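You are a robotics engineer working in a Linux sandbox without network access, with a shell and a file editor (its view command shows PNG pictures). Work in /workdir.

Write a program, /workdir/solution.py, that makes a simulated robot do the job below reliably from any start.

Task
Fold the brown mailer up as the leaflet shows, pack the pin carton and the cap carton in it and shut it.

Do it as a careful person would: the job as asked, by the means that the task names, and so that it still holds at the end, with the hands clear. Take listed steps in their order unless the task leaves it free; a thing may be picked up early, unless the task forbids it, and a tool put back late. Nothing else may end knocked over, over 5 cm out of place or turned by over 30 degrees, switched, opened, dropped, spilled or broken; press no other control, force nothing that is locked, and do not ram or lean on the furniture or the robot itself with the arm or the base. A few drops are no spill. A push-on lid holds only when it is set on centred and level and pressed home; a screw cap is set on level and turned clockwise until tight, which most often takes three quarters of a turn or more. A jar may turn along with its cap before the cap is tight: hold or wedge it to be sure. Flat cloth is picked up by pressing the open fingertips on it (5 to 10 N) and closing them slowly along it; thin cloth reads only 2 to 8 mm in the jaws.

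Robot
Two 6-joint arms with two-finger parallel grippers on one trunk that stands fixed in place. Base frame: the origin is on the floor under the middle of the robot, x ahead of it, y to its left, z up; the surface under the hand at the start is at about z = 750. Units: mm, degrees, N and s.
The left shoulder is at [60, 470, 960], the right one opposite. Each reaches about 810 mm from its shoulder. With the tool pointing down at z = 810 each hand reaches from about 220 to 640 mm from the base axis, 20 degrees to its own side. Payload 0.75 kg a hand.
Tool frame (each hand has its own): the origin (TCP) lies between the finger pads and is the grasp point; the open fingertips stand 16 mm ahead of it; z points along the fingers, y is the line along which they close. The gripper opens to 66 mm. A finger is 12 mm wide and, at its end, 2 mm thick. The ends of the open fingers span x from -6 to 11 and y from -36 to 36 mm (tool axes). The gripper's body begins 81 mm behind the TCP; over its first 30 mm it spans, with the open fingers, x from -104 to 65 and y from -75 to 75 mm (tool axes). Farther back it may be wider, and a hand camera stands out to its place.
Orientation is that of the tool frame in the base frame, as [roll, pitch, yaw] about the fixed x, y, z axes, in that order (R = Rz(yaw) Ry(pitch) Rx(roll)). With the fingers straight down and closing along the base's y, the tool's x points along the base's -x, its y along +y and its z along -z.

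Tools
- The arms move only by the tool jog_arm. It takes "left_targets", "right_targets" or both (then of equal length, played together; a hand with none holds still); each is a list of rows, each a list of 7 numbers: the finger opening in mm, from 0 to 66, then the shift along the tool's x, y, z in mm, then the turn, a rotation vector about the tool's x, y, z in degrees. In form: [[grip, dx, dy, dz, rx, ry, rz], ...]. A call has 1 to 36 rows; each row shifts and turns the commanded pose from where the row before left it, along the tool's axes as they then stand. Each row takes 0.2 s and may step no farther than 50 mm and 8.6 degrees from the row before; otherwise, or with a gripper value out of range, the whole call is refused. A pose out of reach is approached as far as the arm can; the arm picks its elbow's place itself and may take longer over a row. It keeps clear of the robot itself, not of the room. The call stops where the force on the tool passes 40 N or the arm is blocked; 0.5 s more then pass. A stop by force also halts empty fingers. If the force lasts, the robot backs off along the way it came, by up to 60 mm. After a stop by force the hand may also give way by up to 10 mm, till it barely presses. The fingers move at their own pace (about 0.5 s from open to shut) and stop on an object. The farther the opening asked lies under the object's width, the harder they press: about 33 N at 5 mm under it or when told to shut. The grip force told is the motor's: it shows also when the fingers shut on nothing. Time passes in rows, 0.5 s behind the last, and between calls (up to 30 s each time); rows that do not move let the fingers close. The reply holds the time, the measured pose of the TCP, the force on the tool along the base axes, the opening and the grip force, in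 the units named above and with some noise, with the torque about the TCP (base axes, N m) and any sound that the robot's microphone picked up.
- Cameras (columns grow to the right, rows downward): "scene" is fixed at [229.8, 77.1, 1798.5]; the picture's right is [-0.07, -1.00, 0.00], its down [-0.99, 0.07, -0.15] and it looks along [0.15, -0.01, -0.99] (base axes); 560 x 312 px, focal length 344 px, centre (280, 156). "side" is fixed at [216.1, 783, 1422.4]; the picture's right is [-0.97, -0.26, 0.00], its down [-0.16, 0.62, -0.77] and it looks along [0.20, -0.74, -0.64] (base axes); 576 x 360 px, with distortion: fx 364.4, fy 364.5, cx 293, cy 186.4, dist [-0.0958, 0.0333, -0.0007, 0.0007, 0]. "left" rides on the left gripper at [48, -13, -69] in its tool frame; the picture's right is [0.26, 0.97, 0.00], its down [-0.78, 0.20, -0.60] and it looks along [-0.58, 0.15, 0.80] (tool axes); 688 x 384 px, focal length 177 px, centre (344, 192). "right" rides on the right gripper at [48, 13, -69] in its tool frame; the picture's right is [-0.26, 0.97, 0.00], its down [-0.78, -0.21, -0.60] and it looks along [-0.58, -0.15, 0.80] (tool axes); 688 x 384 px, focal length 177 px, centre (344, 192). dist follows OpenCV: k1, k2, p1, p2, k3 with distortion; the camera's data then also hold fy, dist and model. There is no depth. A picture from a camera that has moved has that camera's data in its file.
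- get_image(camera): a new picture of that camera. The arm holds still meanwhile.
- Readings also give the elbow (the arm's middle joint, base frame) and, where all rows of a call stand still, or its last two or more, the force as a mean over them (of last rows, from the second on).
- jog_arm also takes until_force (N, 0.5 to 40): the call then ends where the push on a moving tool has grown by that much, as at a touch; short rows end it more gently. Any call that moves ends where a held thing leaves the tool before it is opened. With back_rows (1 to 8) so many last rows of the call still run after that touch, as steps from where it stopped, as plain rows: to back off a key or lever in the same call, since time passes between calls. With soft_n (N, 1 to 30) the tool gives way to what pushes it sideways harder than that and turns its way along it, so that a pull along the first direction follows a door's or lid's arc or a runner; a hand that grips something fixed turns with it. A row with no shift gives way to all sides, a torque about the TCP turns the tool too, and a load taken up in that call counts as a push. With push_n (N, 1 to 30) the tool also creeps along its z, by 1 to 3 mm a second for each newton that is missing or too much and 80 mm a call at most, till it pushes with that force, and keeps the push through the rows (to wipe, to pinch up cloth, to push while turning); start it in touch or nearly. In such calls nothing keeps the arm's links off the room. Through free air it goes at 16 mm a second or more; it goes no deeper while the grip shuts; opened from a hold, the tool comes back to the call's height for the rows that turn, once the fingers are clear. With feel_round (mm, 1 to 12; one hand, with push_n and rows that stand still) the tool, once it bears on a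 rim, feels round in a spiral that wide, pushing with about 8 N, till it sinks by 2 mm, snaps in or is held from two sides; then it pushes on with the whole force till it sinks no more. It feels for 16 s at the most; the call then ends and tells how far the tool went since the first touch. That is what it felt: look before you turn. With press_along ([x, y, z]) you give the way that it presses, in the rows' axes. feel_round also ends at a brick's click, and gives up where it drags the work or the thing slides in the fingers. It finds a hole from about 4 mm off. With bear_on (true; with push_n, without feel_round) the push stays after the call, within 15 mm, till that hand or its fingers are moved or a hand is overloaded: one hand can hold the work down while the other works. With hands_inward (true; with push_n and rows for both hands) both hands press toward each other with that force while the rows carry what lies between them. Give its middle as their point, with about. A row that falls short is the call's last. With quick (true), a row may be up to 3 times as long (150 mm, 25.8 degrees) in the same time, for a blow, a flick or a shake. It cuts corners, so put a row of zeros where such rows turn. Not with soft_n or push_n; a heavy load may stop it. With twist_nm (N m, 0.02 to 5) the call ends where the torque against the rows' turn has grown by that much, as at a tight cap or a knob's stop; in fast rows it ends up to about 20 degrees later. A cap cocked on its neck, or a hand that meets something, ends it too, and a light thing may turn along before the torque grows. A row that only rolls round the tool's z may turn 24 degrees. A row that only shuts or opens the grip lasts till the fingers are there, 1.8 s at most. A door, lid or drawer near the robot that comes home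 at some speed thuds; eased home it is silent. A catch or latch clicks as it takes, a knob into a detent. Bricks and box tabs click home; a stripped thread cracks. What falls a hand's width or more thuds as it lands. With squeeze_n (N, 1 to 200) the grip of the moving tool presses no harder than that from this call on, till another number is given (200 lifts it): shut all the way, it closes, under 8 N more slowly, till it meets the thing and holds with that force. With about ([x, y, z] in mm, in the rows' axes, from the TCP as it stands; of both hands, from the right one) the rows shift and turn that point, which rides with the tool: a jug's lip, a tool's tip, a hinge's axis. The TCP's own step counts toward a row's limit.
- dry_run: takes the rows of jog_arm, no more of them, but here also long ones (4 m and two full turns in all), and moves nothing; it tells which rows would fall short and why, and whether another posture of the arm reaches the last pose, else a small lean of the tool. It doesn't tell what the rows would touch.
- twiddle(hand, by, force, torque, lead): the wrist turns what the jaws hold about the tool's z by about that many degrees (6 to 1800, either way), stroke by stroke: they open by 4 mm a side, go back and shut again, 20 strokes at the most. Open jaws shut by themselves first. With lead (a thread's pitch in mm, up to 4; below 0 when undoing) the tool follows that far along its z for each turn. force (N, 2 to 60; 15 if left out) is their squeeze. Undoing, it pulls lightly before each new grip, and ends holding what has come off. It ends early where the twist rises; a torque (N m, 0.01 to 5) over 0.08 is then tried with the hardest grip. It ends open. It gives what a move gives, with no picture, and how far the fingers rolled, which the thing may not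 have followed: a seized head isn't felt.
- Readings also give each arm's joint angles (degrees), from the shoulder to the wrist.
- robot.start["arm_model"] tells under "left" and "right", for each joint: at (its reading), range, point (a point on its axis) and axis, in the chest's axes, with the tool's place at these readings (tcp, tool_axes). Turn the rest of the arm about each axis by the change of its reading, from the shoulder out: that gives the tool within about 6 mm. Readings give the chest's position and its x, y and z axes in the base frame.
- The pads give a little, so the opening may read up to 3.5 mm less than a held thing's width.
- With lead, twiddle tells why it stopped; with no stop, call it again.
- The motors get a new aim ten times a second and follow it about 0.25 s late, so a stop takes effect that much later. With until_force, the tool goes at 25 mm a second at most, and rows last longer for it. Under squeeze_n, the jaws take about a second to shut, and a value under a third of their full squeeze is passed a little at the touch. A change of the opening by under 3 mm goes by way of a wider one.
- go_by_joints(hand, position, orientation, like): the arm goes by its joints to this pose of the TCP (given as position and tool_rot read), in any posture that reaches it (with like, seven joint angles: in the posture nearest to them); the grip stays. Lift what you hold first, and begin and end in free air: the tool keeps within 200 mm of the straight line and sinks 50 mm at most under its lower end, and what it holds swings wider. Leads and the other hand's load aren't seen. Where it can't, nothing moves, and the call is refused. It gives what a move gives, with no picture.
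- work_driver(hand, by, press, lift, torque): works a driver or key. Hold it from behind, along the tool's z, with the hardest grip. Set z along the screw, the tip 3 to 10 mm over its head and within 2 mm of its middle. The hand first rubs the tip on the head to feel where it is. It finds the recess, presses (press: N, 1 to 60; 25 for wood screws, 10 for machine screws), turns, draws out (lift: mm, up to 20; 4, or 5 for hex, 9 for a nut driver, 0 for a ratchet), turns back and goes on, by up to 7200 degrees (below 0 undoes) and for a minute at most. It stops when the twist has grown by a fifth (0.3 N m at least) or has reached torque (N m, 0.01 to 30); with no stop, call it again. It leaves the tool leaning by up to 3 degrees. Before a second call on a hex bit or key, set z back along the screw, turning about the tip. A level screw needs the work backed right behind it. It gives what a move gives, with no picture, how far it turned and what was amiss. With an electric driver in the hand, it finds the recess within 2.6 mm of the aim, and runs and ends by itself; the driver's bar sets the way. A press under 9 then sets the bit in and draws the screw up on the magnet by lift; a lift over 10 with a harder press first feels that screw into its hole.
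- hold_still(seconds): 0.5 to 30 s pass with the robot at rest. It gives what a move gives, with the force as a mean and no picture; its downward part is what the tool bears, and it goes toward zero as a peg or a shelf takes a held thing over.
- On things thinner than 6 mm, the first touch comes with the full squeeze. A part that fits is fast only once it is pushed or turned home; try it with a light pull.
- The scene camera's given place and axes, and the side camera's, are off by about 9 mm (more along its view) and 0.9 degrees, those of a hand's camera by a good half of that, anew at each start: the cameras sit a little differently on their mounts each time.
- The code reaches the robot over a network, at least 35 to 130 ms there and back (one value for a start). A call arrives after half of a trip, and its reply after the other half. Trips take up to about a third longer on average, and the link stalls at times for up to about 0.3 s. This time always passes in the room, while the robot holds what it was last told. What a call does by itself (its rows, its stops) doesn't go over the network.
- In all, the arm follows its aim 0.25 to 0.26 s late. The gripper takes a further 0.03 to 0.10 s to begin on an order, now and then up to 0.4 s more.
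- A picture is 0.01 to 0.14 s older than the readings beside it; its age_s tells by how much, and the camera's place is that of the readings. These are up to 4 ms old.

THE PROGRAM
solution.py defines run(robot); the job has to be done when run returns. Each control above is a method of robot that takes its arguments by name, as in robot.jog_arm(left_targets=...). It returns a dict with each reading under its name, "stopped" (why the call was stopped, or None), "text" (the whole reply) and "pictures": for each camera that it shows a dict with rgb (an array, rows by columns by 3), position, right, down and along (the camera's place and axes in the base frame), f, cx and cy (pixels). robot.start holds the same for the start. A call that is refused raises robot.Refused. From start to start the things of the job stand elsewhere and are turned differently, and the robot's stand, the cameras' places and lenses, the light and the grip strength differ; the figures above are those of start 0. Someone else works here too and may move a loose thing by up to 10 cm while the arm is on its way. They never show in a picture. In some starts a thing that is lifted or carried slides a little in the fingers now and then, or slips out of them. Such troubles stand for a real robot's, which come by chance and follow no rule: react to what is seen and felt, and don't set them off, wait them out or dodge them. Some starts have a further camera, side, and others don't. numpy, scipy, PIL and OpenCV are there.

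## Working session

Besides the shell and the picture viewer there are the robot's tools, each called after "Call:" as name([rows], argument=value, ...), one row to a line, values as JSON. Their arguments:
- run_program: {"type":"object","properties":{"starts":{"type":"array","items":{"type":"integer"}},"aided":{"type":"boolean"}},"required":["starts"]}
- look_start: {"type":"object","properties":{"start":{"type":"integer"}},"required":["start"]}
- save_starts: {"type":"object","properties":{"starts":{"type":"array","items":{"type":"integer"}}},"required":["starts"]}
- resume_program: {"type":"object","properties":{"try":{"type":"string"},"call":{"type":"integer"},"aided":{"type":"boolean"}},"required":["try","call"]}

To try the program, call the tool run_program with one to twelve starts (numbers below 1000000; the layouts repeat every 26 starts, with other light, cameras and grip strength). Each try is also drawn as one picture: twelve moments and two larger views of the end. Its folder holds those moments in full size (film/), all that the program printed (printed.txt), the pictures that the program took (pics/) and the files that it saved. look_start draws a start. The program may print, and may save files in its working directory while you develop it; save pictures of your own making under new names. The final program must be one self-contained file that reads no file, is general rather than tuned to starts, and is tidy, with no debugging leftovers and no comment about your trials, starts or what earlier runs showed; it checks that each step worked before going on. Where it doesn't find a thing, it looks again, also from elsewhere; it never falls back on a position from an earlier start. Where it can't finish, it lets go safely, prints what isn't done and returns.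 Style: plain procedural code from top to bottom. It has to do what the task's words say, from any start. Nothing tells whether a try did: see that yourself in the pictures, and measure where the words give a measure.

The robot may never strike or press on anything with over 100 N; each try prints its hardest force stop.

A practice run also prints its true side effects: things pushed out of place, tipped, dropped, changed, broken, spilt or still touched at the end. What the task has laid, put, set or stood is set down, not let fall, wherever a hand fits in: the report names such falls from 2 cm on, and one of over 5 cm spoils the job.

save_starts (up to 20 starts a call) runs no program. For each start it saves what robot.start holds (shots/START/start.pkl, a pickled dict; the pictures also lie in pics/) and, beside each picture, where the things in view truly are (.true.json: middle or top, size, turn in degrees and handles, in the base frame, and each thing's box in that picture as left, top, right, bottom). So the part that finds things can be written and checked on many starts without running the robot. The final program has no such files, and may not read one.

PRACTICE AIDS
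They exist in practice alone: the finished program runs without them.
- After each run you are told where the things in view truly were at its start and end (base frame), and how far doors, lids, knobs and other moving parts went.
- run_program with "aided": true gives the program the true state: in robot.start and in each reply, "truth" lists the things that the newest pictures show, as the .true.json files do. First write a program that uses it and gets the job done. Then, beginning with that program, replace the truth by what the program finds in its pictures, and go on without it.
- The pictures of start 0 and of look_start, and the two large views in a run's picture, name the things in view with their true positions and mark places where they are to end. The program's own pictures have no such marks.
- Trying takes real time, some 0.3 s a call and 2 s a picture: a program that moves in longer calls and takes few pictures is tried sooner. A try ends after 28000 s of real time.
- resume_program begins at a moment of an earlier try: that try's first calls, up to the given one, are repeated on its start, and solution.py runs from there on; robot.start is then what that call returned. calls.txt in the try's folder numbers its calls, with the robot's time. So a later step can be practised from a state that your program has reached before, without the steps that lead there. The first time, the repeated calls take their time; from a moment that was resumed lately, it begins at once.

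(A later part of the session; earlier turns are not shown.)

View /workdir/runs/081_start519/film.png

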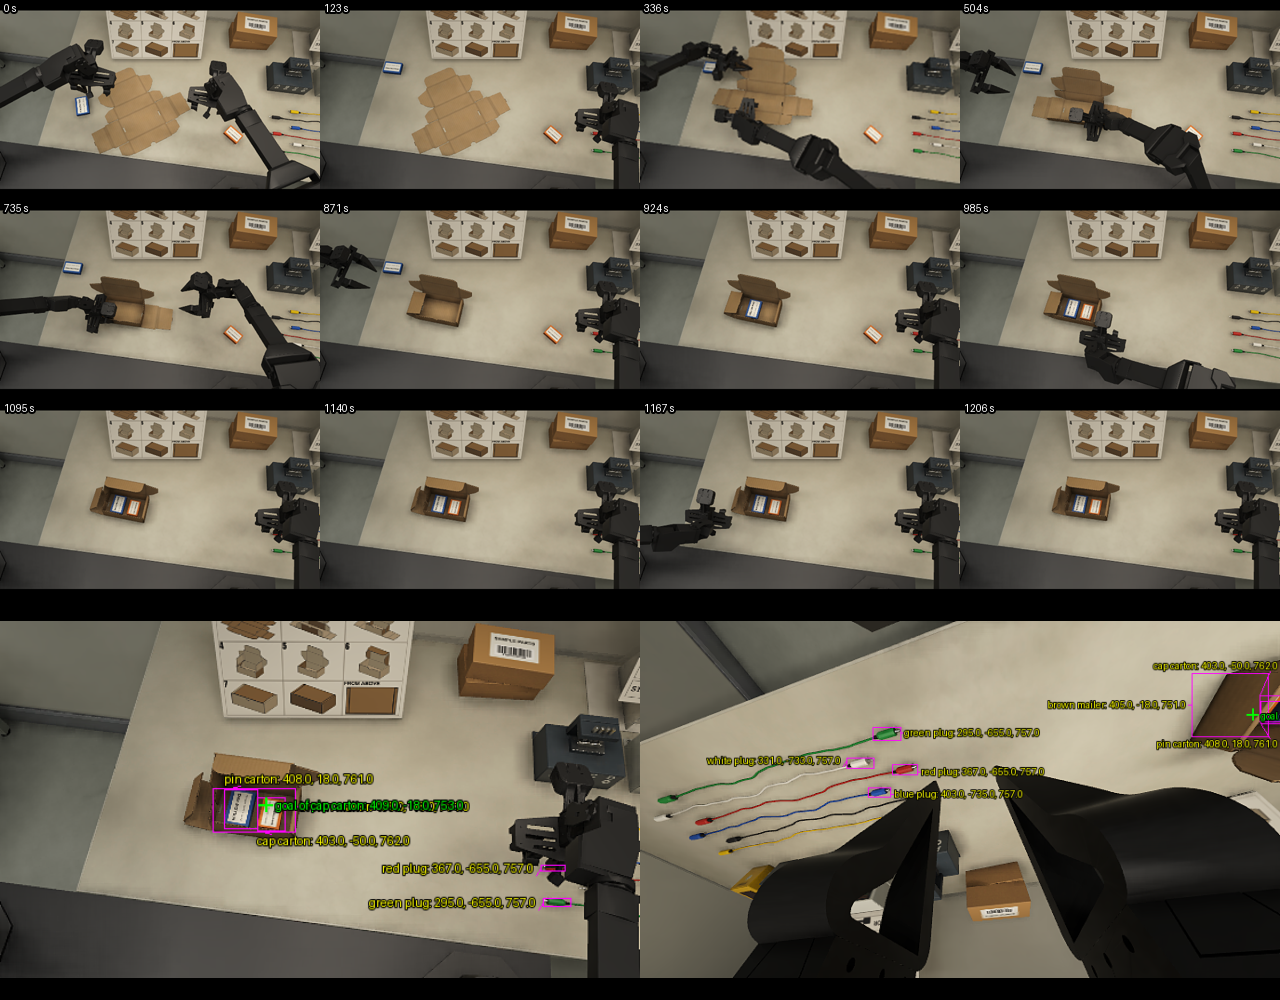

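```bash
cd /workdir; cat src/c_fold.py
```

```text
# ---------------------------------------------------------------- handling the card

def on_flap(crease, outwards, radius, degrees, behind=0.0):
    """A point of a flap that is hinged on the table at crease and lay towards outwards; behind is off its outer face."""
    return np.array([*crease, CARD / 2]) + swing(outwards, degrees, radius, -behind)


def swing(outwards, degrees, along=0.0, across=0.0):
    """A vector given along a rising flap, from its crease outwards, and across it, the way it folds."""
    out, cos, sin = heading(outwards), np.cos(np.radians(degrees)), np.sin(np.radians(degrees))
    return along * (cos * out + sin * UP) + across * (cos * UP - sin * out)


def on_panel(panel, point, angles, behind=0.0):
    """Where a point of the flat blank is at these fold angles; behind is off the panel's outer face."""
    rotation, origin = panel_poses(angles)[panel]
    return rotation @ [*point, -behind] + origin


def handle(panel, point, inwards, angles, flip=1):
    """The pose of a hand that pinches a panel at a point of the flat blank, fingers pointing towards inwards."""
    rotation, origin = panel_poses(angles)[panel]
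    along = heading(inwards)
    return rotation @ [*point, CARD / 2] + origin, rotation @ np.stack([np.cross(flip * UP, along), flip * UP, along], 1)


def hold(hand, spot, rotation, force):
    """Press the fingertips on the card, so that it stays put while the other hand folds."""
    spot = np.array([*spot, CARD])
    move(hand, [way(spot + 10 * UP - 25 * rotation[:, 2], rotation, 0)], pace=35)
    move(hand, [way(spot + 8 * UP)], pace=12)
    move(hand, [way(spot, push=-force * UP)], pace=3); tell('hold', hand)


def let_go(hand, rise=70):
    move(hand, [way(push=np.zeros(3)), way(where(hand) + 10 * UP), way(where(hand) + 10 * UP + rise * backwards(hand))], pace=15)


def pin_floor(hand):
    rotation = own(hand, 92, 46, 180)
    jump(hand, (15, 170 * SIDE[hand], 95), rotation, grip=0)
    move(hand, [way((20, 120 * SIDE[hand], 45), rotation)], pace=30)
    hold(hand, (21, 71 * SIDE[hand]), rotation, 15)


def pin_side(hand):
    rotation = own(hand, 90, 46, 180)
    jump(hand, (0, 190 * SIDE[hand], 90), rotation, grip=0)
    hold(hand, (0, 131 * SIDE[hand]), rotation, 17)


def pinch(hand, panel):
    move(hand, [way(grip=12), way(grip=0), way(), way()], pace=10); tell('pinch ' + panel, hand)
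    require(opening(hand) > 1, 'the %s is not in the fingers' % panel)


def drag(goal, tolerance):
    """Press both hands on the flat blank, either side of its middle, and slide it over the table to goal = (x, y, yaw)."""
    spots = {hand: np.array([80, 105 * side, CARD]) for hand, side in SIDE.items()}
    postures = [(65, 18, 180), (85, 33, 180), (115, 28, 180), (100, 40, 180)]
    for _ in range(3):
        if np.abs((STATE['box'] - goal) / tolerance).max() < 1:
            return
        leans = {}
        for hand in SIDE:
            easy = [each for each in (own(hand, *posture) for posture in postures)
                    if all(within_reach(hand, to_base(spots[hand] + rise * UP, box), each)
                           for box in np.linspace(STATE['box'], goal, 5) for rise in (0, 40))]
            require(easy, 'the mailer lies out of reach')
            leans[hand] = easy[0]
            jump(hand, spots[hand] + (0, 50 * SIDE[hand], 110), box_axes().T @ leans[hand], grip=0)
        check_place()
        for hand in SIDE:
            hold(hand, spots[hand][:2], box_axes().T @ leans[hand], 10)
        touched = {hand: where(hand) for hand in SIDE}
        boxes = np.linspace(STATE['box'], goal, 3 + int(np.linalg.norm((STATE['box'] - goal) * (1, 1, 2.4)) / 7))
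        paths = {}
        for hand in SIDE:
            points = np.array([to_box(to_base(spots[hand], box)) for box in boxes])
            pulls = [4.2 * step / np.linalg.norm(step) - 10 * UP for step in np.diff(points, axis=0)]
            paths[hand] = plan(hand, [way(push=pulls[0])] + [way(point, push=pull) for point, pull in zip(points[1:], pulls)])
        play(paths)
        STATE['box'] = np.array(goal, float); tell('dragged', 'left'); tell('', 'right')
        short = {hand: np.clip(touched[hand] - where(hand), -15, 15) * (1, 1, 0) for hand in SIDE}
        play({hand: plan(hand, [way(spots[hand] + share * short[hand]) for share in (0.4, 0.8, 1.2)] + [way(), way()]
                         + [way(spots[hand], push=-10 * UP)], pace=30) for hand in SIDE}); tell('dragged', 'left'); tell('', 'right')
        for hand in SIDE:
            let_go(hand, 90)
            jump(hand, (0, 280 * SIDE[hand], 170), own(hand, 90, 30, 180))
        locate()
    require(np.abs((STATE['box'] - goal) / tolerance).max() < 1.6, 'the mailer did not slide into place')


def lid_grasp(hand, back=0):
    """The pose that pinches the upright lid from the side, or holds it leaning back by so many degrees."""
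    angles = {**STATE['angles'], 'back wall': angle('back wall') - back}
    return handle('lid', (160, 58 * SIDE[hand]), -108 * SIDE[hand], angles, SIDE[hand])


def pinch_lid(hand):
    point, rotation = lid_grasp(hand)
    jump(hand, point - 170 * rotation[:, 2], rotation, grip=50)
    check_place()
    move(hand, [way(*lid_grasp(hand))], pace=20)
    pinch(hand, 'lid')


def leave_lid(hand):
    move(hand, [way(grip=50), way(), way(where(hand) + 170 * backwards(hand))], pace=20)


def slide_by_lid(goal, tolerance):
    """Slide the mailer by its upright lid to goal = (x, y, yaw)."""
    for _ in range(3):
        if np.abs((STATE['box'] - goal) / tolerance).max() < 1:
            return
        hand = 'left' if STATE['box'][1] > -40 else 'right'
        pinch_lid(hand)
        STATE['box'] = np.array(goal, float)
        point, rotation = lid_grasp(hand)
        move(hand, [way(point + UP, rotation)], pace=9); tell('slid', hand)
        leave_lid(hand)
        locate()
    require(np.abs((STATE['box'] - goal) / tolerance).max() < 1.6, 'the mailer did not slide into place')


def peel(hand, crease, outwards, length, rotation, force, limit):
    """Bend a flat flap up a little: the lower fingertip slides along the table, leans on its edge and lifts it by friction.

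    Beyond limit degrees it goes on only if it has slipped under the flap."""
    out = heading(outwards)
    finger = -1 if rotation[2, 1] > 0 else 1
    edge = on_flap(crease, outwards, length + 1, 0)
    move(hand, [way(edge + 10 * out + 30 * UP, rotation, 66)], finger, pace=35)
    move(hand, [way(edge + 10 * out + 6 * UP)], finger, pace=12)
    move(hand, [way(edge + 9 * out - UP, push=-5 * UP)], finger, pace=3); tell('down', hand, finger)
    bias = (where(hand, finger) - edge)[2] * UP
    move(hand, [way(edge + 9 * out + bias, push=-2.5 * UP), way(edge + bias, push=-2.5 * UP - 2.5 * out)]
         + [way(push=-2.5 * UP - each * out) for each in np.linspace(3, force + 1.5, 6)], finger, pace=2); tell('edge', hand, finger)
    bias += np.clip((where(hand, finger) - edge) @ out, -4, 4) * out
    move(hand, [way(edge + bias), way(edge + bias + 4 * UP, push=-force * out)], finger, pace=1)
    arc = {each: way(on_flap(crease, outwards, length + 1, each) + bias, push=swing(outwards, each, -force, 1))
           for each in range(8, 49, 4)}
    move(hand, [arc[each] for each in arc if each <= limit], finger, pace=2.5); tell('peel', hand, finger)
    if limit < max(arc) and lag(hand) @ swing(outwards, limit, -1) > 3:
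        move(hand, [arc[each] for each in arc if each > limit], finger, pace=2.5); tell('high', hand, finger)
    pause(2)
    move(hand, [way(push=np.zeros(3)), way(on_flap(crease, outwards, length + 18, 36))], finger, pace=10); tell('set', hand, finger)


# ---------------------------------------------------------------- the back and front walls

def swing_back_wall():
    """The right hand takes the lid by its wing and swings lid and back wall far over; card keeps only part of a fold.

    On the way it bends the wing straight again, so that the side flap can pass it later."""
    def grasp(degrees, inwards):
        angles = {'back wall': degrees, 'lid': np.interp(degrees, [50, 130], [0, -8]),
                  'right wing': np.interp(degrees, [0, 70, 85], [45, 0, -14])}
        return handle('right wing', (170, -87), inwards, angles, -1)

    jump('left', (150, 60, 110), tilted(90, 40))
    jump('right', (173, -150, 110), tilted(-90, 35), -1)
    check_place()
    hold('left', (168, 20), tilted(90, 40), 18)
    peel('right', (175, -76.9), -90, 49.5, tilted(-90, 35), 7, 48)
    move('right', [way((160, -170, 90))], -1)
    point, rotation = grasp(0, 80)
    jump('right', (160, -170, 90), rotation, 1)
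    move('right', [way((168, -143, 8))], 1, pace=15)
    move('right', [way((168, -138, 2)), way((170, -105, 2)), way((170, -95, 4)), way((170, -86, 7))], 1, pace=5); tell('under', 'right', 1)
    require(np.linalg.norm(lag('right')) < 15, 'the wing did not come up')
    move('right', [way(grip=10)], 1, pace=7)
    move('right', [way(point, rotation, 0), way(), way()], pace=5); tell('clamp', 'right')
    require(opening('right') > 1, 'the wing is not in the fingers')
    let_go('left')
    pin_side('left')
    move('right', [way(*grasp(each, 80)) for each in range(5, 26, 5)]
         + [way(grip=10), way(), way(), way(*grasp(30, 110)), way(grip=0), way(), way()]
         + [way(*grasp(each, 110), push=swing(0, each, 0, each / 70)) for each in range(35, 136, 5)], pace=11); tell('140', 'right')
    pause(6)
    move('right', [way(*grasp(each, 110), push=np.zeros(3)) for each in range(130, 76, -5)]
         + [way(grip=40), way((60, -190, 160))], pace=15); tell('back', 'right')
    STATE['angles'].update({'back wall': 72, 'right wing': 0})


def behind_back_wall(hand, degrees, b=66, behind=4, rise=0, force=0):
    """The waypoint at which the shut fingers bear on the back wall from behind, just under the lid."""
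    towards, lean = (np.interp(degrees, [80, 105, 140], values) for values in ([58, 48, 40], [61, 48, 30]))
    point = on_panel('back wall', (102, SIDE[hand] * b), {'back wall': degrees}, behind) + rise * UP
    return way(point, own(hand, towards, lean, 172), 0, swing(0, degrees, 0, force))


def get_behind_back_wall(hand):
    start = min(angle('back wall'), 78)
    jump(hand, (20, 240 * SIDE[hand], 130), own(hand, 70, 50, 180), grip=0)
    move(hand, [behind_back_wall(hand, start, *each) for each in ((190, 18, 30), (120, 16), (66, 12))], pace=25); tell('behind', hand)
    return start


def leave_back_wall(hand):
    move(hand, [behind_back_wall(hand, 82, *each) for each in ((66, 12), (130, 18), (200, 20, 50))], pace=15); tell('back', hand)


def press_back_wall():
    """Press the back wall over from behind, farther than the lid can lever it."""
    start = get_behind_back_wall('right')
    move('right', [behind_back_wall('right', each, force=each / 100) for each in np.linspace(start, 139, 11)], pace=6); tell('140', 'right')
    move('right', [way(where('right') + swing(0, 140, 0, 10), push=swing(0, 158, 0, 14))], pace=3); tell('147', 'right')
    pause(18)
    move('right', [behind_back_wall('right', each) for each in range(140, 85, -6)], pace=15)
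    leave_back_wall('right')
    STATE['angles'].update({'back wall': 86, 'left back ear': -10, 'right back ear': -10})


def prop_back_wall(hand):
    """Nudge the back wall upright; a fold that has been pushed open stays slack until then."""
    get_behind_back_wall(hand)
    move(hand, [behind_back_wall(hand, 84), behind_back_wall(hand, 94, force=1)], pace=4); tell('prop', hand)
    move(hand, [behind_back_wall(hand, 82)], pace=2)
    leave_back_wall(hand)
    STATE['angles']['back wall'] = 87


def raise_back_wall():
    stands = [one_of('back wall', 0, 20, 40, 55, 70, 80, 88)]
    locate(None, stands)
    if angle('back wall') < 30:
        STATE['angles'] = {}
        drag((max(326, STATE['first x'] - 50), 0, 0), (10, 14, 4))
        swing_back_wall()
    else:
        pin_side('left')
    locate('right', stands)
    require(angle('back wall') > 30, 'the back wall did not come up')
    press_back_wall()
    locate('right', stands)
    require(angle('back wall') > 78, 'the back wall springs back too far')
    let_go('left')


def wedge_front_wall():
    """Tip the mailer back by its lid, put the right hand's lower fingertip under the front wall and pin the floor down again."""
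    rotation = tilted(180, 24, -90)
    pinch_lid('left')
    jump('right', (-110, -150, 130), rotation, 1, 66)
    move('right', [way((-120, 24, 85))], 1, pace=40)
    move('left', [way(*lid_grasp('left', each)) for each in range(5, 36, 5)], pace=6); tell('tipped', 'left')
    move('right', [way((-120, 24, 35)), way((-114, 24, 17)), way((-92, 24, 13))], 1, pace=8); tell('under', 'right', 1)
    move('left', [way(*lid_grasp('left', each)) for each in range(30, 4, -5)], pace=5); tell('lowered', 'left')
    leave_lid('left')
    pin_floor('left')


def swing_front_wall():
    """The fingertip under the front wall swings it up and far over."""
    crease = (-51.5, 24)

    def at(degrees, force):
        radius, lean, grip = (np.interp(degrees, [20, 40, 70, 115], values)
                              for values in ([42, 43, 47, 47], [24, 30, 38, 50], [66, 66, 55, 26]))
        return way(on_flap(crease, 180, radius, degrees), tilted(180, lean, -90), grip, swing(180, degrees, 0, force))

    move('right', [at(each, each / 70) for each in range(20, 46, 5)], 1, pace=5); tell('45', 'right', 1)
    move('right', [at(each, each / 70) for each in range(50, 141, 5)] + [at(146, 9)], 1, pace=7); tell('140', 'right', 1)
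    pause(14)
    move('right', [at(140, 0), way(on_flap(crease, 180, 52, 115, 2), grip=50), way(on_flap(crease, 180, 60, 80, 6), grip=66),
                   way((-90, 10, 110)), way((-80, -150, 140))], 1, pace=12); tell('front', 'right', 1)


def raise_front_wall():
    stands = [one_of('front wall', 0, 25, 45, 60, 75, 87)]
    locate(None, stands)
    slide_by_lid((416, 5, 0), (9, 15, 5))
    locate('right', stands)
    wedge_front_wall()
    swing_front_wall()
    locate('right', stands)
    require(angle('front wall') > 78, 'the front wall does not stand')
    STATE['angles'].update({'left front ear': -8, 'right front ear': -8})
    let_go('left', 130)
    rest('left')


# ---------------------------------------------------------------- the ears and the side walls

def press_down(hand, force, home):
    """With a wall in the fingers: slide the box home if it has strayed, and press it on the table."""
    if np.abs((STATE['box'] - home) / (10, 12, 3.5)).max() > 1:
        position, rotation = STATE[hand]['goal']
        point, rotation = to_box(position + rotation @ fingertip(0, 0)), box_axes().T @ rotation
        STATE['box'] = home
        move(hand, [way(point, rotation)], pace=7)
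    move(hand, [way(push=-force * UP)]); tell('press', hand)


def front_wall_grasp(hand, degrees):
    point, rotation = handle('front wall', (-88, 34 * SIDE[hand]), -32 * SIDE[hand], {'front wall': degrees}, SIDE[hand])
    return point + 16 * rotation[:, 2], rotation


def clamp_front_wall(hand, degrees):
    """Pinch the front wall from above and press it down, which holds the box and leaves its inside free."""
    if STATE[hand]['holds'] != 'front wall':
        free_hand(OTHER[hand])
        locate()
        point, rotation = front_wall_grasp(hand, 86)
        jump(hand, point - 146 * rotation[:, 2] - (10, 0, 0), rotation, grip=50)
        check_place()
        move(hand, [way(point - 86 * rotation[:, 2] - (6, 0, 0), rotation)], pace=30)
        move(hand, [way(point)], pace=15)
        pinch(hand, 'front wall')
        STATE[hand]['holds'] = 'front wall'
        press_down(hand, 19, HOME)
    move(hand, [way(*front_wall_grasp(hand, degrees))], pace=2)
    STATE['angles']['front wall'] = degrees


def free_hand(hand):
    if STATE[hand]['holds']:
        release(hand)
    rest(hand)


def fold_ear(hand, end):
    """Sweep the ear at the back or front end round into the box with the shut fingers."""
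    panel, side = hand + ' %s ear' % end, SIDE[hand]

    def at(degrees, behind=4, shift=(0, 0, 0)):
        radius = np.interp(degrees, [30, 80, 110, 145], [31, 26, 30, 38])
        spot = (51.5 + np.interp(degrees, [-10, 60, 150], [10, 19, 13]) if end == 'back' else -65, side * (84.8 + radius))
        towards = np.interp(degrees, [0, 60], [78, 106])
        rotation = own(hand, towards, 54, towards - 3) if end == 'back' else own(hand, np.interp(degrees, [0, 60], [98, 90]), 47, 195)
        return way(on_panel(panel, spot, {**STATE['angles'], panel: degrees}, behind) + np.array(shift) * [1, side, 1], rotation, 0)

    jump(hand, *at(-20, 30, (0, 120, 90))[:2], grip=0)
    move(hand, [at(-20, 30, (0, 80, 45)), at(-20, 30, (0, 40, 8)), at(-20, 30, (0, 9, 0))], pace=30)
    for first in range(-18, 120, 56):
        move(hand, [at(each) for each in range(first, first + 57, 8)], pace=7); tell('%d' % (first + 56), hand)
        require(np.linalg.norm(lag(hand)) < 17, 'the %s jams' % panel)
    STATE['angles'][panel] = 85
    pause(7)
    move(hand, [at(125, 6), at(105, 7), at(85, 8), at(76, 12, (0, 12, 2)), at(76, 12, (0, 80, 55)), at(76, 12, (0, 120, 100))], pace=12); tell(panel, hand)


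def fold_ears(hand):
    ears = [hand + ' back ear', hand + ' front ear']
    clamp_front_wall(OTHER[hand], 86)
    locate(hand)
    if angle('back wall') < 75:
        prop_back_wall(hand)
    for end, ear in zip(('back', 'front'), ears):
        if angle(ear) < 50:
            fold_ear(hand, end)
    locate(hand, [one_of(ear, 85, 10, -10) for ear in ears])
    require(all(angle(ear) > 50 for ear in ears), 'an ear still stands out')


def side_wall(hand, outer, top, inner):
    return {hand + ' outer wall': outer, hand + ' wall top': top, hand + ' inner wall': inner}


def side_wall_way(hand, b, z, lean, tilt, grip):
    """A waypoint of the fingertip that bears on the side flap; once the wall is up, the other one goes down outside it."""
    return way((tilt / 4, SIDE[hand] * b, z), turn([0, -tilt, 0]) @ own(hand, 90, lean, 180), grip)


def lift_side_wall(hand):
    """Peel the side flap off the table and scoop it up on one flat finger, until it has a fold at its foot.

    A steep finger would buckle the flap's inner fold instead, and the tab would then not reach its slot."""
    side = SIDE[hand]
    jump(hand, (-22, 260 * side, 110), own(hand, 90, 33, 180), grip=66)
    for _ in range(2):
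        peel(hand, (-26, 152 * side), 90 * side, 58, own(hand, 90, 30, 180), 5, 36)
    move(hand, [way((-12, 232 * side, 34), own(hand, 90, 56, 180)), way((-12, 226 * side, 7))], side, pace=15)
    move(hand, [way((-12, 221 * side, 2.5)), way((-8, 199 * side, 2.5))], side, pace=4); tell('low', hand, side)
    move(hand, [way(on_flap((-6, 88.2 * side), 90 * side, np.interp(each, [14, 46], [111, 100]), each))
                for each in range(6, 63, 8)], side, pace=6); tell('curl', hand, side)
    pause(2)
    move(hand, [way((-8, 175 * side, 92)), way((-10, 235 * side, 85))], side, pace=12); tell('set', hand, side)


def push_side_wall(hand):
    """Push the lifted side flap upright and bend it over the ears."""
    side = SIDE[hand]
    move(hand, [way((-10, 245 * side, 75), own(hand, 90, 48, 180), 0), way((-5, 222 * side, 22))], -side, pace=15)
    rising = [side_wall_way(hand, b, z, 48, 0, 0) for b, z in ((184, 24), (163, 47), (139, 66), (115, 77))]
    bending = [side_wall_way(hand, *each) for each in ((89, 78, 48, 0, 55), (75, 70, 48, 0, 50), (52, 66, 35, 6, 45))]
    move(hand, rising + bending, -side, pace=7); tell('over', hand, -side)
    require(np.linalg.norm(lag(hand)) < 16, 'the side flap caught on something')
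    choose([take('scene'), take(hand)], [side_wall(hand, 90, 50, 30), side_wall(hand, 0, 0, 0)])
    if angle(hand + ' outer wall') == 0:
        STATE['angles'].update({hand + ' back ear': 45, hand + ' front ear': 45})
        raise Trouble('the side flap did not come up, perhaps because an ear stands over it')


def lock_side_wall(hand):
    """Comb the inner wall down, pinch both walls and rock the hand until the tab clicks.

    Rocking outwards lifts the tab over the floor; rocking inwards presses it into its slot."""
    side = SIDE[hand]

    def at(lean, width, grip=0, height=24):
        return way((11, side * (89.5 - width / 2), height), turn([-side * lean, 0, 0]) @ turn([0, -36, 0]) @ tilted(0, 0), grip)

    STATE['locking'] = hand
    for each in ((54, 54, 27, 14, 38), (60, 42, 20, 22, 30), (67, 34, 11, 31, 21)):
        move(hand, [side_wall_way(hand, *each)], -side, pace=5); tell('comb', hand, -side)
    move(hand, [at(6, 28, 28, 26), at(0, 24, 24)], pace=5)
    move(hand, [way(grip=0), way(), way(), way()], pace=30); tell('pinch', hand)
    for out, back in ((5, -7), (10, -10), (12, -12), (12, -14)):
        move(hand, [at(out, 13)], pace=3); tell('out', hand)
        if opening(hand) < 14:
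            move(hand, [at(0, 10), at(back, 10)], pace=3); tell('in', hand)
        if hand in STATE['locked']:
            break
    move(hand, [at(0, 10), at(0, 10, 30), at(5, 10, 30, 55), at(18, 6, 30, 78), way((-15, side * 150, 130))], pace=15); tell('locked', hand)


def seat_side_wall(hand):
    """Press the shut fingers across the wall's top, so that the tab goes right down in its slot."""
    spot, rotation = np.array([-5, 70 * SIDE[hand], 57]), own(hand, 90, 46, 180)
    jump(hand, spot + (0, 40 * SIDE[hand], 55), rotation, grip=0)
    move(hand, [way(spot + 15 * UP, rotation)], pace=15)
    move(hand, [way(spot), way(push=-12 * UP)], pace=3); tell('seat', hand)
    pause(2)
    let_go(hand); tell('seated')


def roll_side_wall(hand):
    """Roll a side flap over its ears into a double wall, going on from wherever it stands."""
    stands = [[side_wall(hand, *each) for each in ((88, 82, 98), (80, 45, 100), (55, 35, 40), (50, 5, 3), (25, 10, 15), (0, 0, 0))],
              one_of(hand + ' wing', 0, 20, 45, 75)]
    if min(angle(hand + ' back ear'), angle(hand + ' front ear')) < 50:
        fold_ears(hand)
    clamp_front_wall(OTHER[hand], 91)
    locate(hand, stands)
    if angle(hand + ' outer wall') < 70:
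        STATE['locked'].discard(hand)
        if angle('back wall') < 87 and not STATE['locked']:
            prop_back_wall(hand)
        lift_side_wall(hand)
        push_side_wall(hand)
    elif hand not in STATE['locked']:
        point, rotation, grip, _ = side_wall_way(hand, 54, 54, 27, 14, 38)
        jump(hand, (-25, 130 * SIDE[hand], 130), rotation, -SIDE[hand], grip)
        move(hand, [way(point + 30 * UP)], -SIDE[hand])
    if hand not in STATE['locked']:
        lock_side_wall(hand)
        locate(hand, stands)
    require(hand in STATE['locked'] and angle(hand + ' outer wall') > 70, 'its tab did not click home')
    seat_side_wall(hand)
    locate(hand, stands)
    require(angle(hand + ' outer wall') > 70, 'its tab sprang out again')
    STATE['angles'].update(side_wall(hand, 90, 90, 90))
```

```bash
cd /workdir; cat src/b_see.py
```

```text
# ---------------------------------------------------------------- the mailer's shape
# Its frame: the origin under the middle of the floor, a towards the lid, b to the left, z up.

CARD = 2.6
OUTLINES = {
    'floor': [(-51.5, -88.2), (51.5, -88.2), (51.5, 88.2), (-51.5, 88.2)],
    'front wall': [(-51.5, 84.8), (-110.4, 84.8), (-110.4, 9), (-104, 7), (-100.5, 0), (-104, -7), (-110.4, -9),
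                   (-110.4, -84.8), (-51.5, -84.8)],
    'back wall': [(51.5, -84.8), (110.4, -84.8), (110.4, 84.8), (51.5, 84.8)],
    'lid': [(110.4, -76.9), (210, -76.9), (210, 76.9), (110.4, 76.9)],
    'tuck flap': [(210, -73), (247, -73), (258, -68), (263, -57), (263, 57), (258, 68), (247, 73), (210, 73)],
}
HINGES = {'front wall': ('floor', 0, -51.5), 'back wall': ('floor', 0, 51.5), 'lid': ('back wall', 0, 110.4),
          'tuck flap': ('lid', 0, 210.0)}                 # parent, the axis across the crease, the crease's place
SIDE_PARTS = {
    'wing': ('lid', 76.9, [(114, 76.9), (203, 76.9), (203, 81), (186, 126), (160, 126), (140, 116), (124, 101), (114, 84)]),
    'back ear': ('back wall', 84.8, [(54.5, 84.8), (108.5, 84.8), (107, 104), (92, 130.6), (58, 130.6), (54.5, 126)]),
    'front ear': ('front wall', 84.8, [(-54.5, 84.8), (-108.5, 84.8), (-107, 104), (-92, 130.6), (-58, 130.6), (-54.5, 126)]),
    'outer wall': ('floor', 88.2, [(-51.5, 88.2), (51.5, 88.2), (51.5, 147.3), (-51.5, 147.3)]),
    'wall top': ('outer wall', 147.3, [(-48.5, 147.3), (48.5, 147.3), (48.5, 154), (-48.5, 154)]),
    'inner wall': ('wall top', 154.0, [(-48.5, 154), (48.5, 154), (46.3, 210), (10, 210), (9, 212.4),
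                                       (-9, 212.4), (-10, 210), (-46.3, 210)]),
}
for _side, _sign in SIDE.items():
    for _name, (_parent, _crease, _outline) in SIDE_PARTS.items():
        OUTLINES[_side + ' ' + _name] = [(a, _sign * b) for a, b in _outline]
        HINGES[_side + ' ' + _name] = (_side + ' ' + _parent if _parent in SIDE_PARTS else _parent, 1, _sign * _crease)


def edge_samples(outline):
    """Points along both rims of a panel, and the rim's direction at each."""
    corners = np.array(outline, float)
    points, directions = [], []
    for first, second in zip(corners, np.roll(corners, -1, 0)):
        length = np.linalg.norm(second - first)
        count = max(1, int(length / 4))
        for share in (np.arange(count) + 0.5) / count:
            for z in (0, CARD):
                points.append([*(first + share * (second - first)), z])
                directions.append([*((second - first) / length), 0])
    return np.array(points), np.array(directions)


SAMPLES = {name: edge_samples(outline) for name, outline in OUTLINES.items()}


def panel_poses(angles):
    poses = {'floor': (np.eye(3), np.zeros(3))}
    for name, (parent, across, crease) in HINGES.items():
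        angle = np.radians(angles.get(name, 0.0)) * np.sign(crease)
        fold = np.eye(3)
        fold[across, across] = fold[2, 2] = np.cos(angle)
        fold[2, across], fold[across, 2] = np.sin(angle), -np.sin(angle)
        pivot = np.array([0, 0, CARD / 2])
        pivot[across] = crease
        rotation, origin = poses[parent]
        poses[name] = (rotation @ fold, origin + rotation @ (pivot - fold @ pivot))
    return poses


def rim_points(angles, along=0.0):
    poses = panel_poses(angles)
    return np.vstack([(points + along * directions) @ poses[name][0].T + poses[name][1]
                      for name, (points, directions) in SAMPLES.items()])


# ---------------------------------------------------------------- seeing

def take(name):
    """A picture: brown is about 1 on card and 0 on the table, clear is 0 where the black robot hides the view."""
    return prepare(name, STATE['robot'].get_image(camera=name)['pictures'][name])


def prepare(name, picture):
    rgb, lens = picture['rgb'], (picture['f'], picture['cx'] - 0.5, picture['cy'] - 0.5)
    if 'dist' in picture:
        given, wanted = (np.array([[lens[0], 0, lens[1]], [0, f, lens[2]], [0, 0, 1]]) for f in (picture['fy'], lens[0]))
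        rgb = cv2.undistort(rgb, given, np.array(picture['dist']), None, wanted)
    smooth = cv2.GaussianBlur(rgb.astype(np.float32), (0, 0), 0.7) + 6
    warmth = np.log(smooth[..., 0] / smooth[..., 2])
    redness = np.log(smooth[..., 0] / smooth[..., 1])
    light = smooth.max(2)
    counts, edges = np.histogram(warmth[light > 80], np.arange(-0.4, 1.2, 0.02))
    counts = np.convolve(counts, [1, 2, 3, 2, 1], 'same')
    grey = edges[np.argmax(np.sqrt(counts[:-18] * (counts[18:] + 0.002 * counts.max())) * (counts[:-18] + 1) ** 0.1)] + 0.01
    table = (np.abs(warmth - grey) < 0.04) & (light > 80)
    brown = (warmth - grey) / 0.36
    daylight = np.percentile(light[table], 70)
    clear = light > np.where(brown > 0.7, 0.22, 0.5) * daylight
    view = dict(name=name, brown=brown, clear=clear.astype(np.float32), lens=lens,
                blue=np.clip((grey - warmth) / 0.6, 0, 1) * (light > 50),
                orange=np.clip((redness - np.median(redness[table]) - 0.03) / 0.35, 0, 1) * (light > 0.58 * daylight),
                axes=np.stack([picture['right'], picture['down'], picture['along']], 1), place=np.array(picture['position']))
    if name in SIDE:
        place, axes = STATE[name]['camera']
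        rotation = view['axes'] @ axes.T
        view['joints'] = inverse(name, view['place'] - rotation @ place, Rotation.from_matrix(rotation).as_matrix())
    elif 'scene' in STATE:
        view['axes'], view['place'] = STATE['scene']
    return view


def camera_of(view, box, offsets=None, mount=None):
    """The camera's axes, place and lens in the frame of a mailer that lies at box = (x, y, yaw)."""
    axes, place = view['axes'], view['place']
    if view['name'] in SIDE:
        arm = STATE[view['name']]
        mount = arm['mount'] if mount is None else mount
        position, rotation = forward(view['name'], view['joints'] + (arm['offsets'] if offsets is None else offsets))[:2]
        axes, place = rotation @ arm['camera'][1] @ turn(mount[3:]), position + rotation @ (arm['camera'][0] + mount[:3])
    back = turn([0, 0, -box[2]])
    return back @ axes, back @ (place - [box[0], box[1], TABLE]), view['lens']


def nudged(camera, by):
    return turn(by[3:6]) @ camera[0], camera[1] + by[:3], camera[2]


def project(camera, points):
    axes, place, (focal, column, row) = camera
    seen = (points - place) @ axes
    return np.array([column, row]) + focal * seen[..., :2] / np.maximum(seen[..., 2:], 8), seen[..., 2]


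def sample(image, pixels):
    return map_coordinates(image, [pixels[..., 1], pixels[..., 0]], order=1)


def silhouette(camera, angles, shape):
    poses = panel_poses(angles)
    mask = np.zeros(shape, np.uint8)
    for name, outline in OUTLINES.items():
        corners = np.array(outline, float)
        rim = np.vstack([np.linspace(a, b, 4, endpoint=False) for a, b in zip(corners, np.roll(corners, -1, 0))])
        for z in (0, CARD / 2, CARD):
            pixels = project(camera, np.c_[rim, np.full(len(rim), z)] @ poses[name][0].T + poses[name][1])[0]
            cv2.fillPoly(mask, [np.round(np.clip(pixels, -4000, 4000) * 8).astype(np.int32)], 1, shift=3)
    return mask.astype(np.float32)


def rim_matches(view, camera, angles, reach):
    """Pair the model's outline with the nearest card-to-table edges of the picture, within reach pixels."""
    pixels, depth = project(camera, rim_points(angles))
    tangent = project(camera, rim_points(angles, 1.0))[0] - pixels
    normal = tangent[:, ::-1] * [1, -1] / (np.linalg.norm(tangent, axis=1, keepdims=True) + 1e-9)
    mask = silhouette(camera, angles, view['brown'].shape)
    step = sample(mask, pixels - 1.6 * normal) - sample(mask, pixels + 1.6 * normal)
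    normal *= np.where(step < 0, -1, 1)[:, None]
    outer = np.nonzero((np.abs(step) > 0.6) & (depth > 20) & (sample(mask, pixels + 5 * normal) < 0.3)
                       & (sample(mask, pixels - 4 * normal) > 0.7))[0]
    span = np.arange(-reach - 3, reach + 5)
    lines = pixels[outer, None] + span[None, :, None] * normal[outer, None]
    brown, clear = sample(view['brown'], lines), sample(view['clear'], lines) > 0.9
    k = np.arange(3, len(span) - 4)
    edge = ((brown[:, k] >= 0.5) & (brown[:, k + 1] < 0.5) & (brown[:, k - 2] > 0.65) & (brown[:, k - 2] < 1.7)
            & (brown[:, k + 3] < 0.4) & clear[:, k - 2] & clear[:, k] & clear[:, k + 1] & clear[:, k + 3])
    offset = span[k] + (brown[:, k] - 0.5) / np.maximum(brown[:, k] - brown[:, k + 1], 1e-6)
    nearest = np.argmin(np.where(edge, np.abs(offset), 1e9), 1)
    rows = np.arange(len(outer))
    found = edge[rows, nearest]
    index = outer[found]
    visible = clear[:, reach] & clear[:, reach + 6]
    return index, normal[index], pixels[index] + offset[rows, nearest][found, None] * normal[index], outer[visible]


def misses(camera, points, matches):
    index, normal, pixels = matches[:3]
    return ((project(camera, points[index])[0] - pixels) * normal).sum(1)


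def fit_outline(views, model, spread, reaches=(30, 22, 16, 11, 8, 6, 4, 3, 3)):
    """Adjust the parameters of model(x) -> (cameras, angles), each within about its spread, to the pictures' edges."""
    spread = np.array(spread, float)
    x = np.zeros(len(spread))
    for reach in reaches:
        cameras, angles = model(x * spread)
        matches = [rim_matches(view, camera, angles, reach) for view, camera in zip(views, cameras)]

        def errors(trial):
            cameras, angles = model(trial * spread)
            points = rim_points(angles)
            return np.concatenate([misses(camera, points, each) for camera, each in zip(cameras, matches)])

        error = errors(x)
        slopes = np.stack([(errors(x + 0.01 * unit) - error) * 100 for unit in np.eye(len(x))], 1)
        step, scale = np.zeros(len(x)), max(1.0, reach / 4)
        for _ in range(4):
            weights = 1 / (1 + ((error + slopes @ step) / scale) ** 2) / (3 * scale) ** 2
            information = slopes.T @ (slopes * weights[:, None]) + np.eye(len(x))
            step = -np.linalg.solve(information, slopes.T @ (weights * error) + x)
        x = x + step
    share = len(error) / max(40, sum(len(each[3]) for each in matches))
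    return x * spread, share, matches


def plan_view(view, image, height, cell, centre, half):
    """An image laid out on a level plane of the base frame, half cells each way: rows run along x, columns along y."""
    x, y = np.mgrid[-half[0]:half[0] + 1, -half[1]:half[1] + 1] * cell + np.reshape(centre[:2], (2, 1, 1))
    pixels, depth = project(camera_of(view, np.zeros(3)), np.stack([x, y, np.full(x.shape, height)], -1))
    return (sample(image, pixels) * (depth > 20)).astype(np.float32)


def card_votes(view):
    return np.where((view['brown'] > 0.5) & (view['brown'] < 2.2), 1.0, -1.0) * view['clear']


def find_mailer(view, near, span, yaws):
    """Search a picture for the mailer, folded as it is thought to be, within span mm; gives (x, y, yaw) and a score."""
    reach = int(span / 4)
    votes = plan_view(view, card_votes(view), 0, 4.0, near, (85 + reach, 85 + reach))
    eye = camera_of(view, [*near[:2], 0])[1]
    poses = panel_poses(STATE['angles'])
    best = (-1e9, None)
    for yaw in yaws:
        shape = np.zeros((171, 171), np.float32)
        for name, outline in OUTLINES.items():
            corners = (np.c_[outline, np.full(len(outline), CARD / 2)] @ poses[name][0].T + poses[name][1]) @ turn([0, 0, yaw]).T
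            shadow = eye[:2] + (corners[:, :2] - eye[:2]) * eye[2] / (eye[2] - corners[:, 2:])
            cv2.fillPoly(shape, [np.round((shadow[:, ::-1] / 4 + 85) * 8).astype(np.int32)], 1, shift=3)
        scores = cv2.matchTemplate(votes, 1.5 * shape - 0.5 * cv2.dilate(shape, np.ones((11, 11))), cv2.TM_CCORR) / shape.sum()
        row, column = np.unravel_index(np.argmax(scores), scores.shape)
        if scores[row, column] > best[0]:
            best = (scores[row, column], np.array([near[0] + 4.0 * (row - reach), near[1] + 4.0 * (column - reach), yaw]))
    return best[1], best[0]


def sight_blank(view):
    """The flat blank's place as one picture gives it, that picture's edge matches and its camera; None if it is not seen well."""
    box, score = find_mailer(view, (370, 0), 260, range(-66, 67, 3))
    camera = camera_of(view, box)
    _, share, matches = fit_outline([view], lambda x: ([nudged(camera, x)], {}), [15, 15, 12, 4, 4, 4],
                                       (40, 30, 22, 16, 11, 8, 6, 4, 3, 3) if view['name'] in SIDE else (6, 4, 3, 2))
    return (box, matches[0]) if score > 0.2 and share > 0.65 and len(matches[0][0]) > 100 else None


def calibrate_scene(view):
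    """Correct the fixed camera's pose by the blank, whose place the hands' cameras have given."""
    camera = camera_of(view, STATE['box'])
    by, share, _ = fit_outline([view], lambda x: ([nudged(camera, x)], {}), [9, 9, 14, 0.9, 0.9, 0.9], (16, 12, 8, 6, 4, 3, 2, 2))
    axes, place, _ = nudged(camera, by)
    if share > 0.7:
        STATE['scene'] = (box_axes() @ axes, to_base(place))
    return share > 0.7


def overlap(views, box, angles):
    return sum((card_votes(view) * silhouette(camera_of(view, box), angles, view['brown'].shape)).sum() for view in views)


def fit_mailer(views, spreads):
    """Refine the mailer's place and the named fold angles; gives the share of its outline that was found."""
    box, angles, count = STATE['box'], STATE['angles'], len(views)

    def model(x):
        cameras = [nudged(camera_of(view, box + x[:3]), np.r_[x[3 + 3 * k:6 + 3 * k], 0, 0, 0]) for k, view in enumerate(views)]
        return cameras, {**angles, **{name: angles.get(name, 0) + by for name, by in zip(spreads, x[3 + 3 * count:])}}

    x, share, _ = fit_outline(views, model, [10, 10, 5] + [0.8] * 3 * count + list(spreads.values()), (9, 7, 5, 4, 3, 2, 2))
    STATE.update(box=box + x[:3], angles=model(x)[1])
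    return share


def solve_calibration(sightings):
    """Fit the blank's place and each arm's joint offsets and camera mount; gives each picture's mean miss."""
    spread = np.array([100, 100, 30] + [1.5, 1, 1, 4, 2, 3, 5, 5, 5, 0.6, 0.6, 0.6] * 2, float)
    start = np.r_[np.median([box for _, box, _ in sightings], 0), np.zeros(24)]
    points = rim_points({})

    def errors(x):
        arms = {'left': x[3:15], 'right': x[15:]}
        return [misses(camera_of(view, x[:3], arms[view['name']][:6], arms[view['name']][6:]), points, matches)
                for view, _, matches in sightings]

    x = least_squares(lambda x: np.concatenate([each / 8 for each in errors(x)] + [(x - start) / spread]), start, x_scale=spread).x
    STATE['box'] = x[:3]
    STATE['left'].update(offsets=x[3:9], mount=x[9:15])
    STATE['right'].update(offsets=x[15:21], mount=x[21:])
    return [np.abs(each).mean() for each in errors(x)]


def calibrate():
    """Look at the flat blank from several postures of each arm, to learn where it lies and how arms and cameras misread."""
    postures = [((-60, 30, 130), 0, 0, 180), ((-30, 150, 75), 90, 45, 180), ((-30, 40, 100), 135, 35, 180),
                ((0, 120, 105), 0, 0, 90), ((0, 100, 85), 90, 40, 90)]
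    take_aim()
    for hand in SIDE:
        rest(hand)
    sighting = sight_blank(take('scene'))
    guess = sighting[0] if sighting else HOME
    sightings = []
    for hand, side in SIDE.items():
        for (a, b, z), towards, lean, camera in postures:
            STATE['box'] = np.array([np.clip(guess[0], 330, 400), side * np.clip(side * guess[1], -20, 45), 0])
            jump(hand, (a, side * b, z), own(hand, towards, lean, camera), grip=66)
            view = take(hand)
            sighting = sight_blank(view)
            if sighting:
                sightings.append((view, *sighting))
                guess = sighting[0]
        rest(hand)
    while True:
        require(all(sum(view['name'] == hand for view, _, _ in sightings) >= 4 for hand in SIDE), 'the blank was not seen well enough')
        miss = solve_calibration(sightings)
        tell('cal %s %s' % (f0(miss, 1), f0(STATE['box'], 1)))
        if max(miss) < 1.5:
            break
        del sightings[int(np.argmax(miss))]
    STATE.pop('scene', None)
    require(calibrate_scene(take('scene')), 'the fixed camera does not show the blank where the hands saw it')


def angle(name):
    return STATE['angles'].get(name, 0.0)


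def choose(views, choices):
    """Of several sets of fold angles, adopt the one whose outline covers the card in the pictures best."""
    STATE['angles'] = max(({**STATE['angles'], **choice} for choice in choices), key=lambda each: overlap(views, STATE['box'], each))


def locate(hand=None, unsure=(), here=False):
    """Find the mailer anew, from above and with one hand's camera; unsure lists, for doubtful folds, how they may stand.

    Gives how far, in mm, it was from where it was thought to be."""
    if hand and not here:
        jump(hand, (10, 225 * SIDE[hand], 200), own(hand, 90, 50, 90), grip=66)
    views = [take(name) for name in ('scene', hand) if name]
    before = STATE['box']
    for choices in unsure:
        choose(views, choices)
    angles = STATE['angles']
    found = find_mailer(views[0], before, 132, before[2] + np.arange(-45, 46, 3))[0]
    moved = overlap(views[:1], found, angles) > 1.05 * overlap(views[:1], before, angles)
    fits = []
    for box in [before] + [found] * int(moved):
        STATE.update(box=box, angles=angles)
        spreads = {name: 4 for name in ('back wall', 'front wall') if angle(name) > 20}
        if angle('back wall') > 20:
            spreads.update({name: 3 for name in ('lid', 'tuck flap', 'left wing', 'right wing')})
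        for _ in range(2 if unsure else 1):
            for choices in unsure:
                choose(views, choices)
                spreads.update({name: 10 for name in choices[0] if name in spreads})
            share = fit_mailer(views, spreads)
        fits.append((share, STATE['box'], STATE['angles']))
    share, STATE['box'], STATE['angles'] = max(fits, key=lambda fit: fit[0])
    report(views, share)
    require(share > 0.45, 'the mailer is not seen as it should be')
    return np.linalg.norm((STATE['box'] - before) * [1, 1, 2])


def one_of(name, *angles):
    return [{name: each} for each in angles]


def check_place():
    """A last look before a hand comes down on the mailer."""
    require(locate() < 20, 'the mailer has moved')
```

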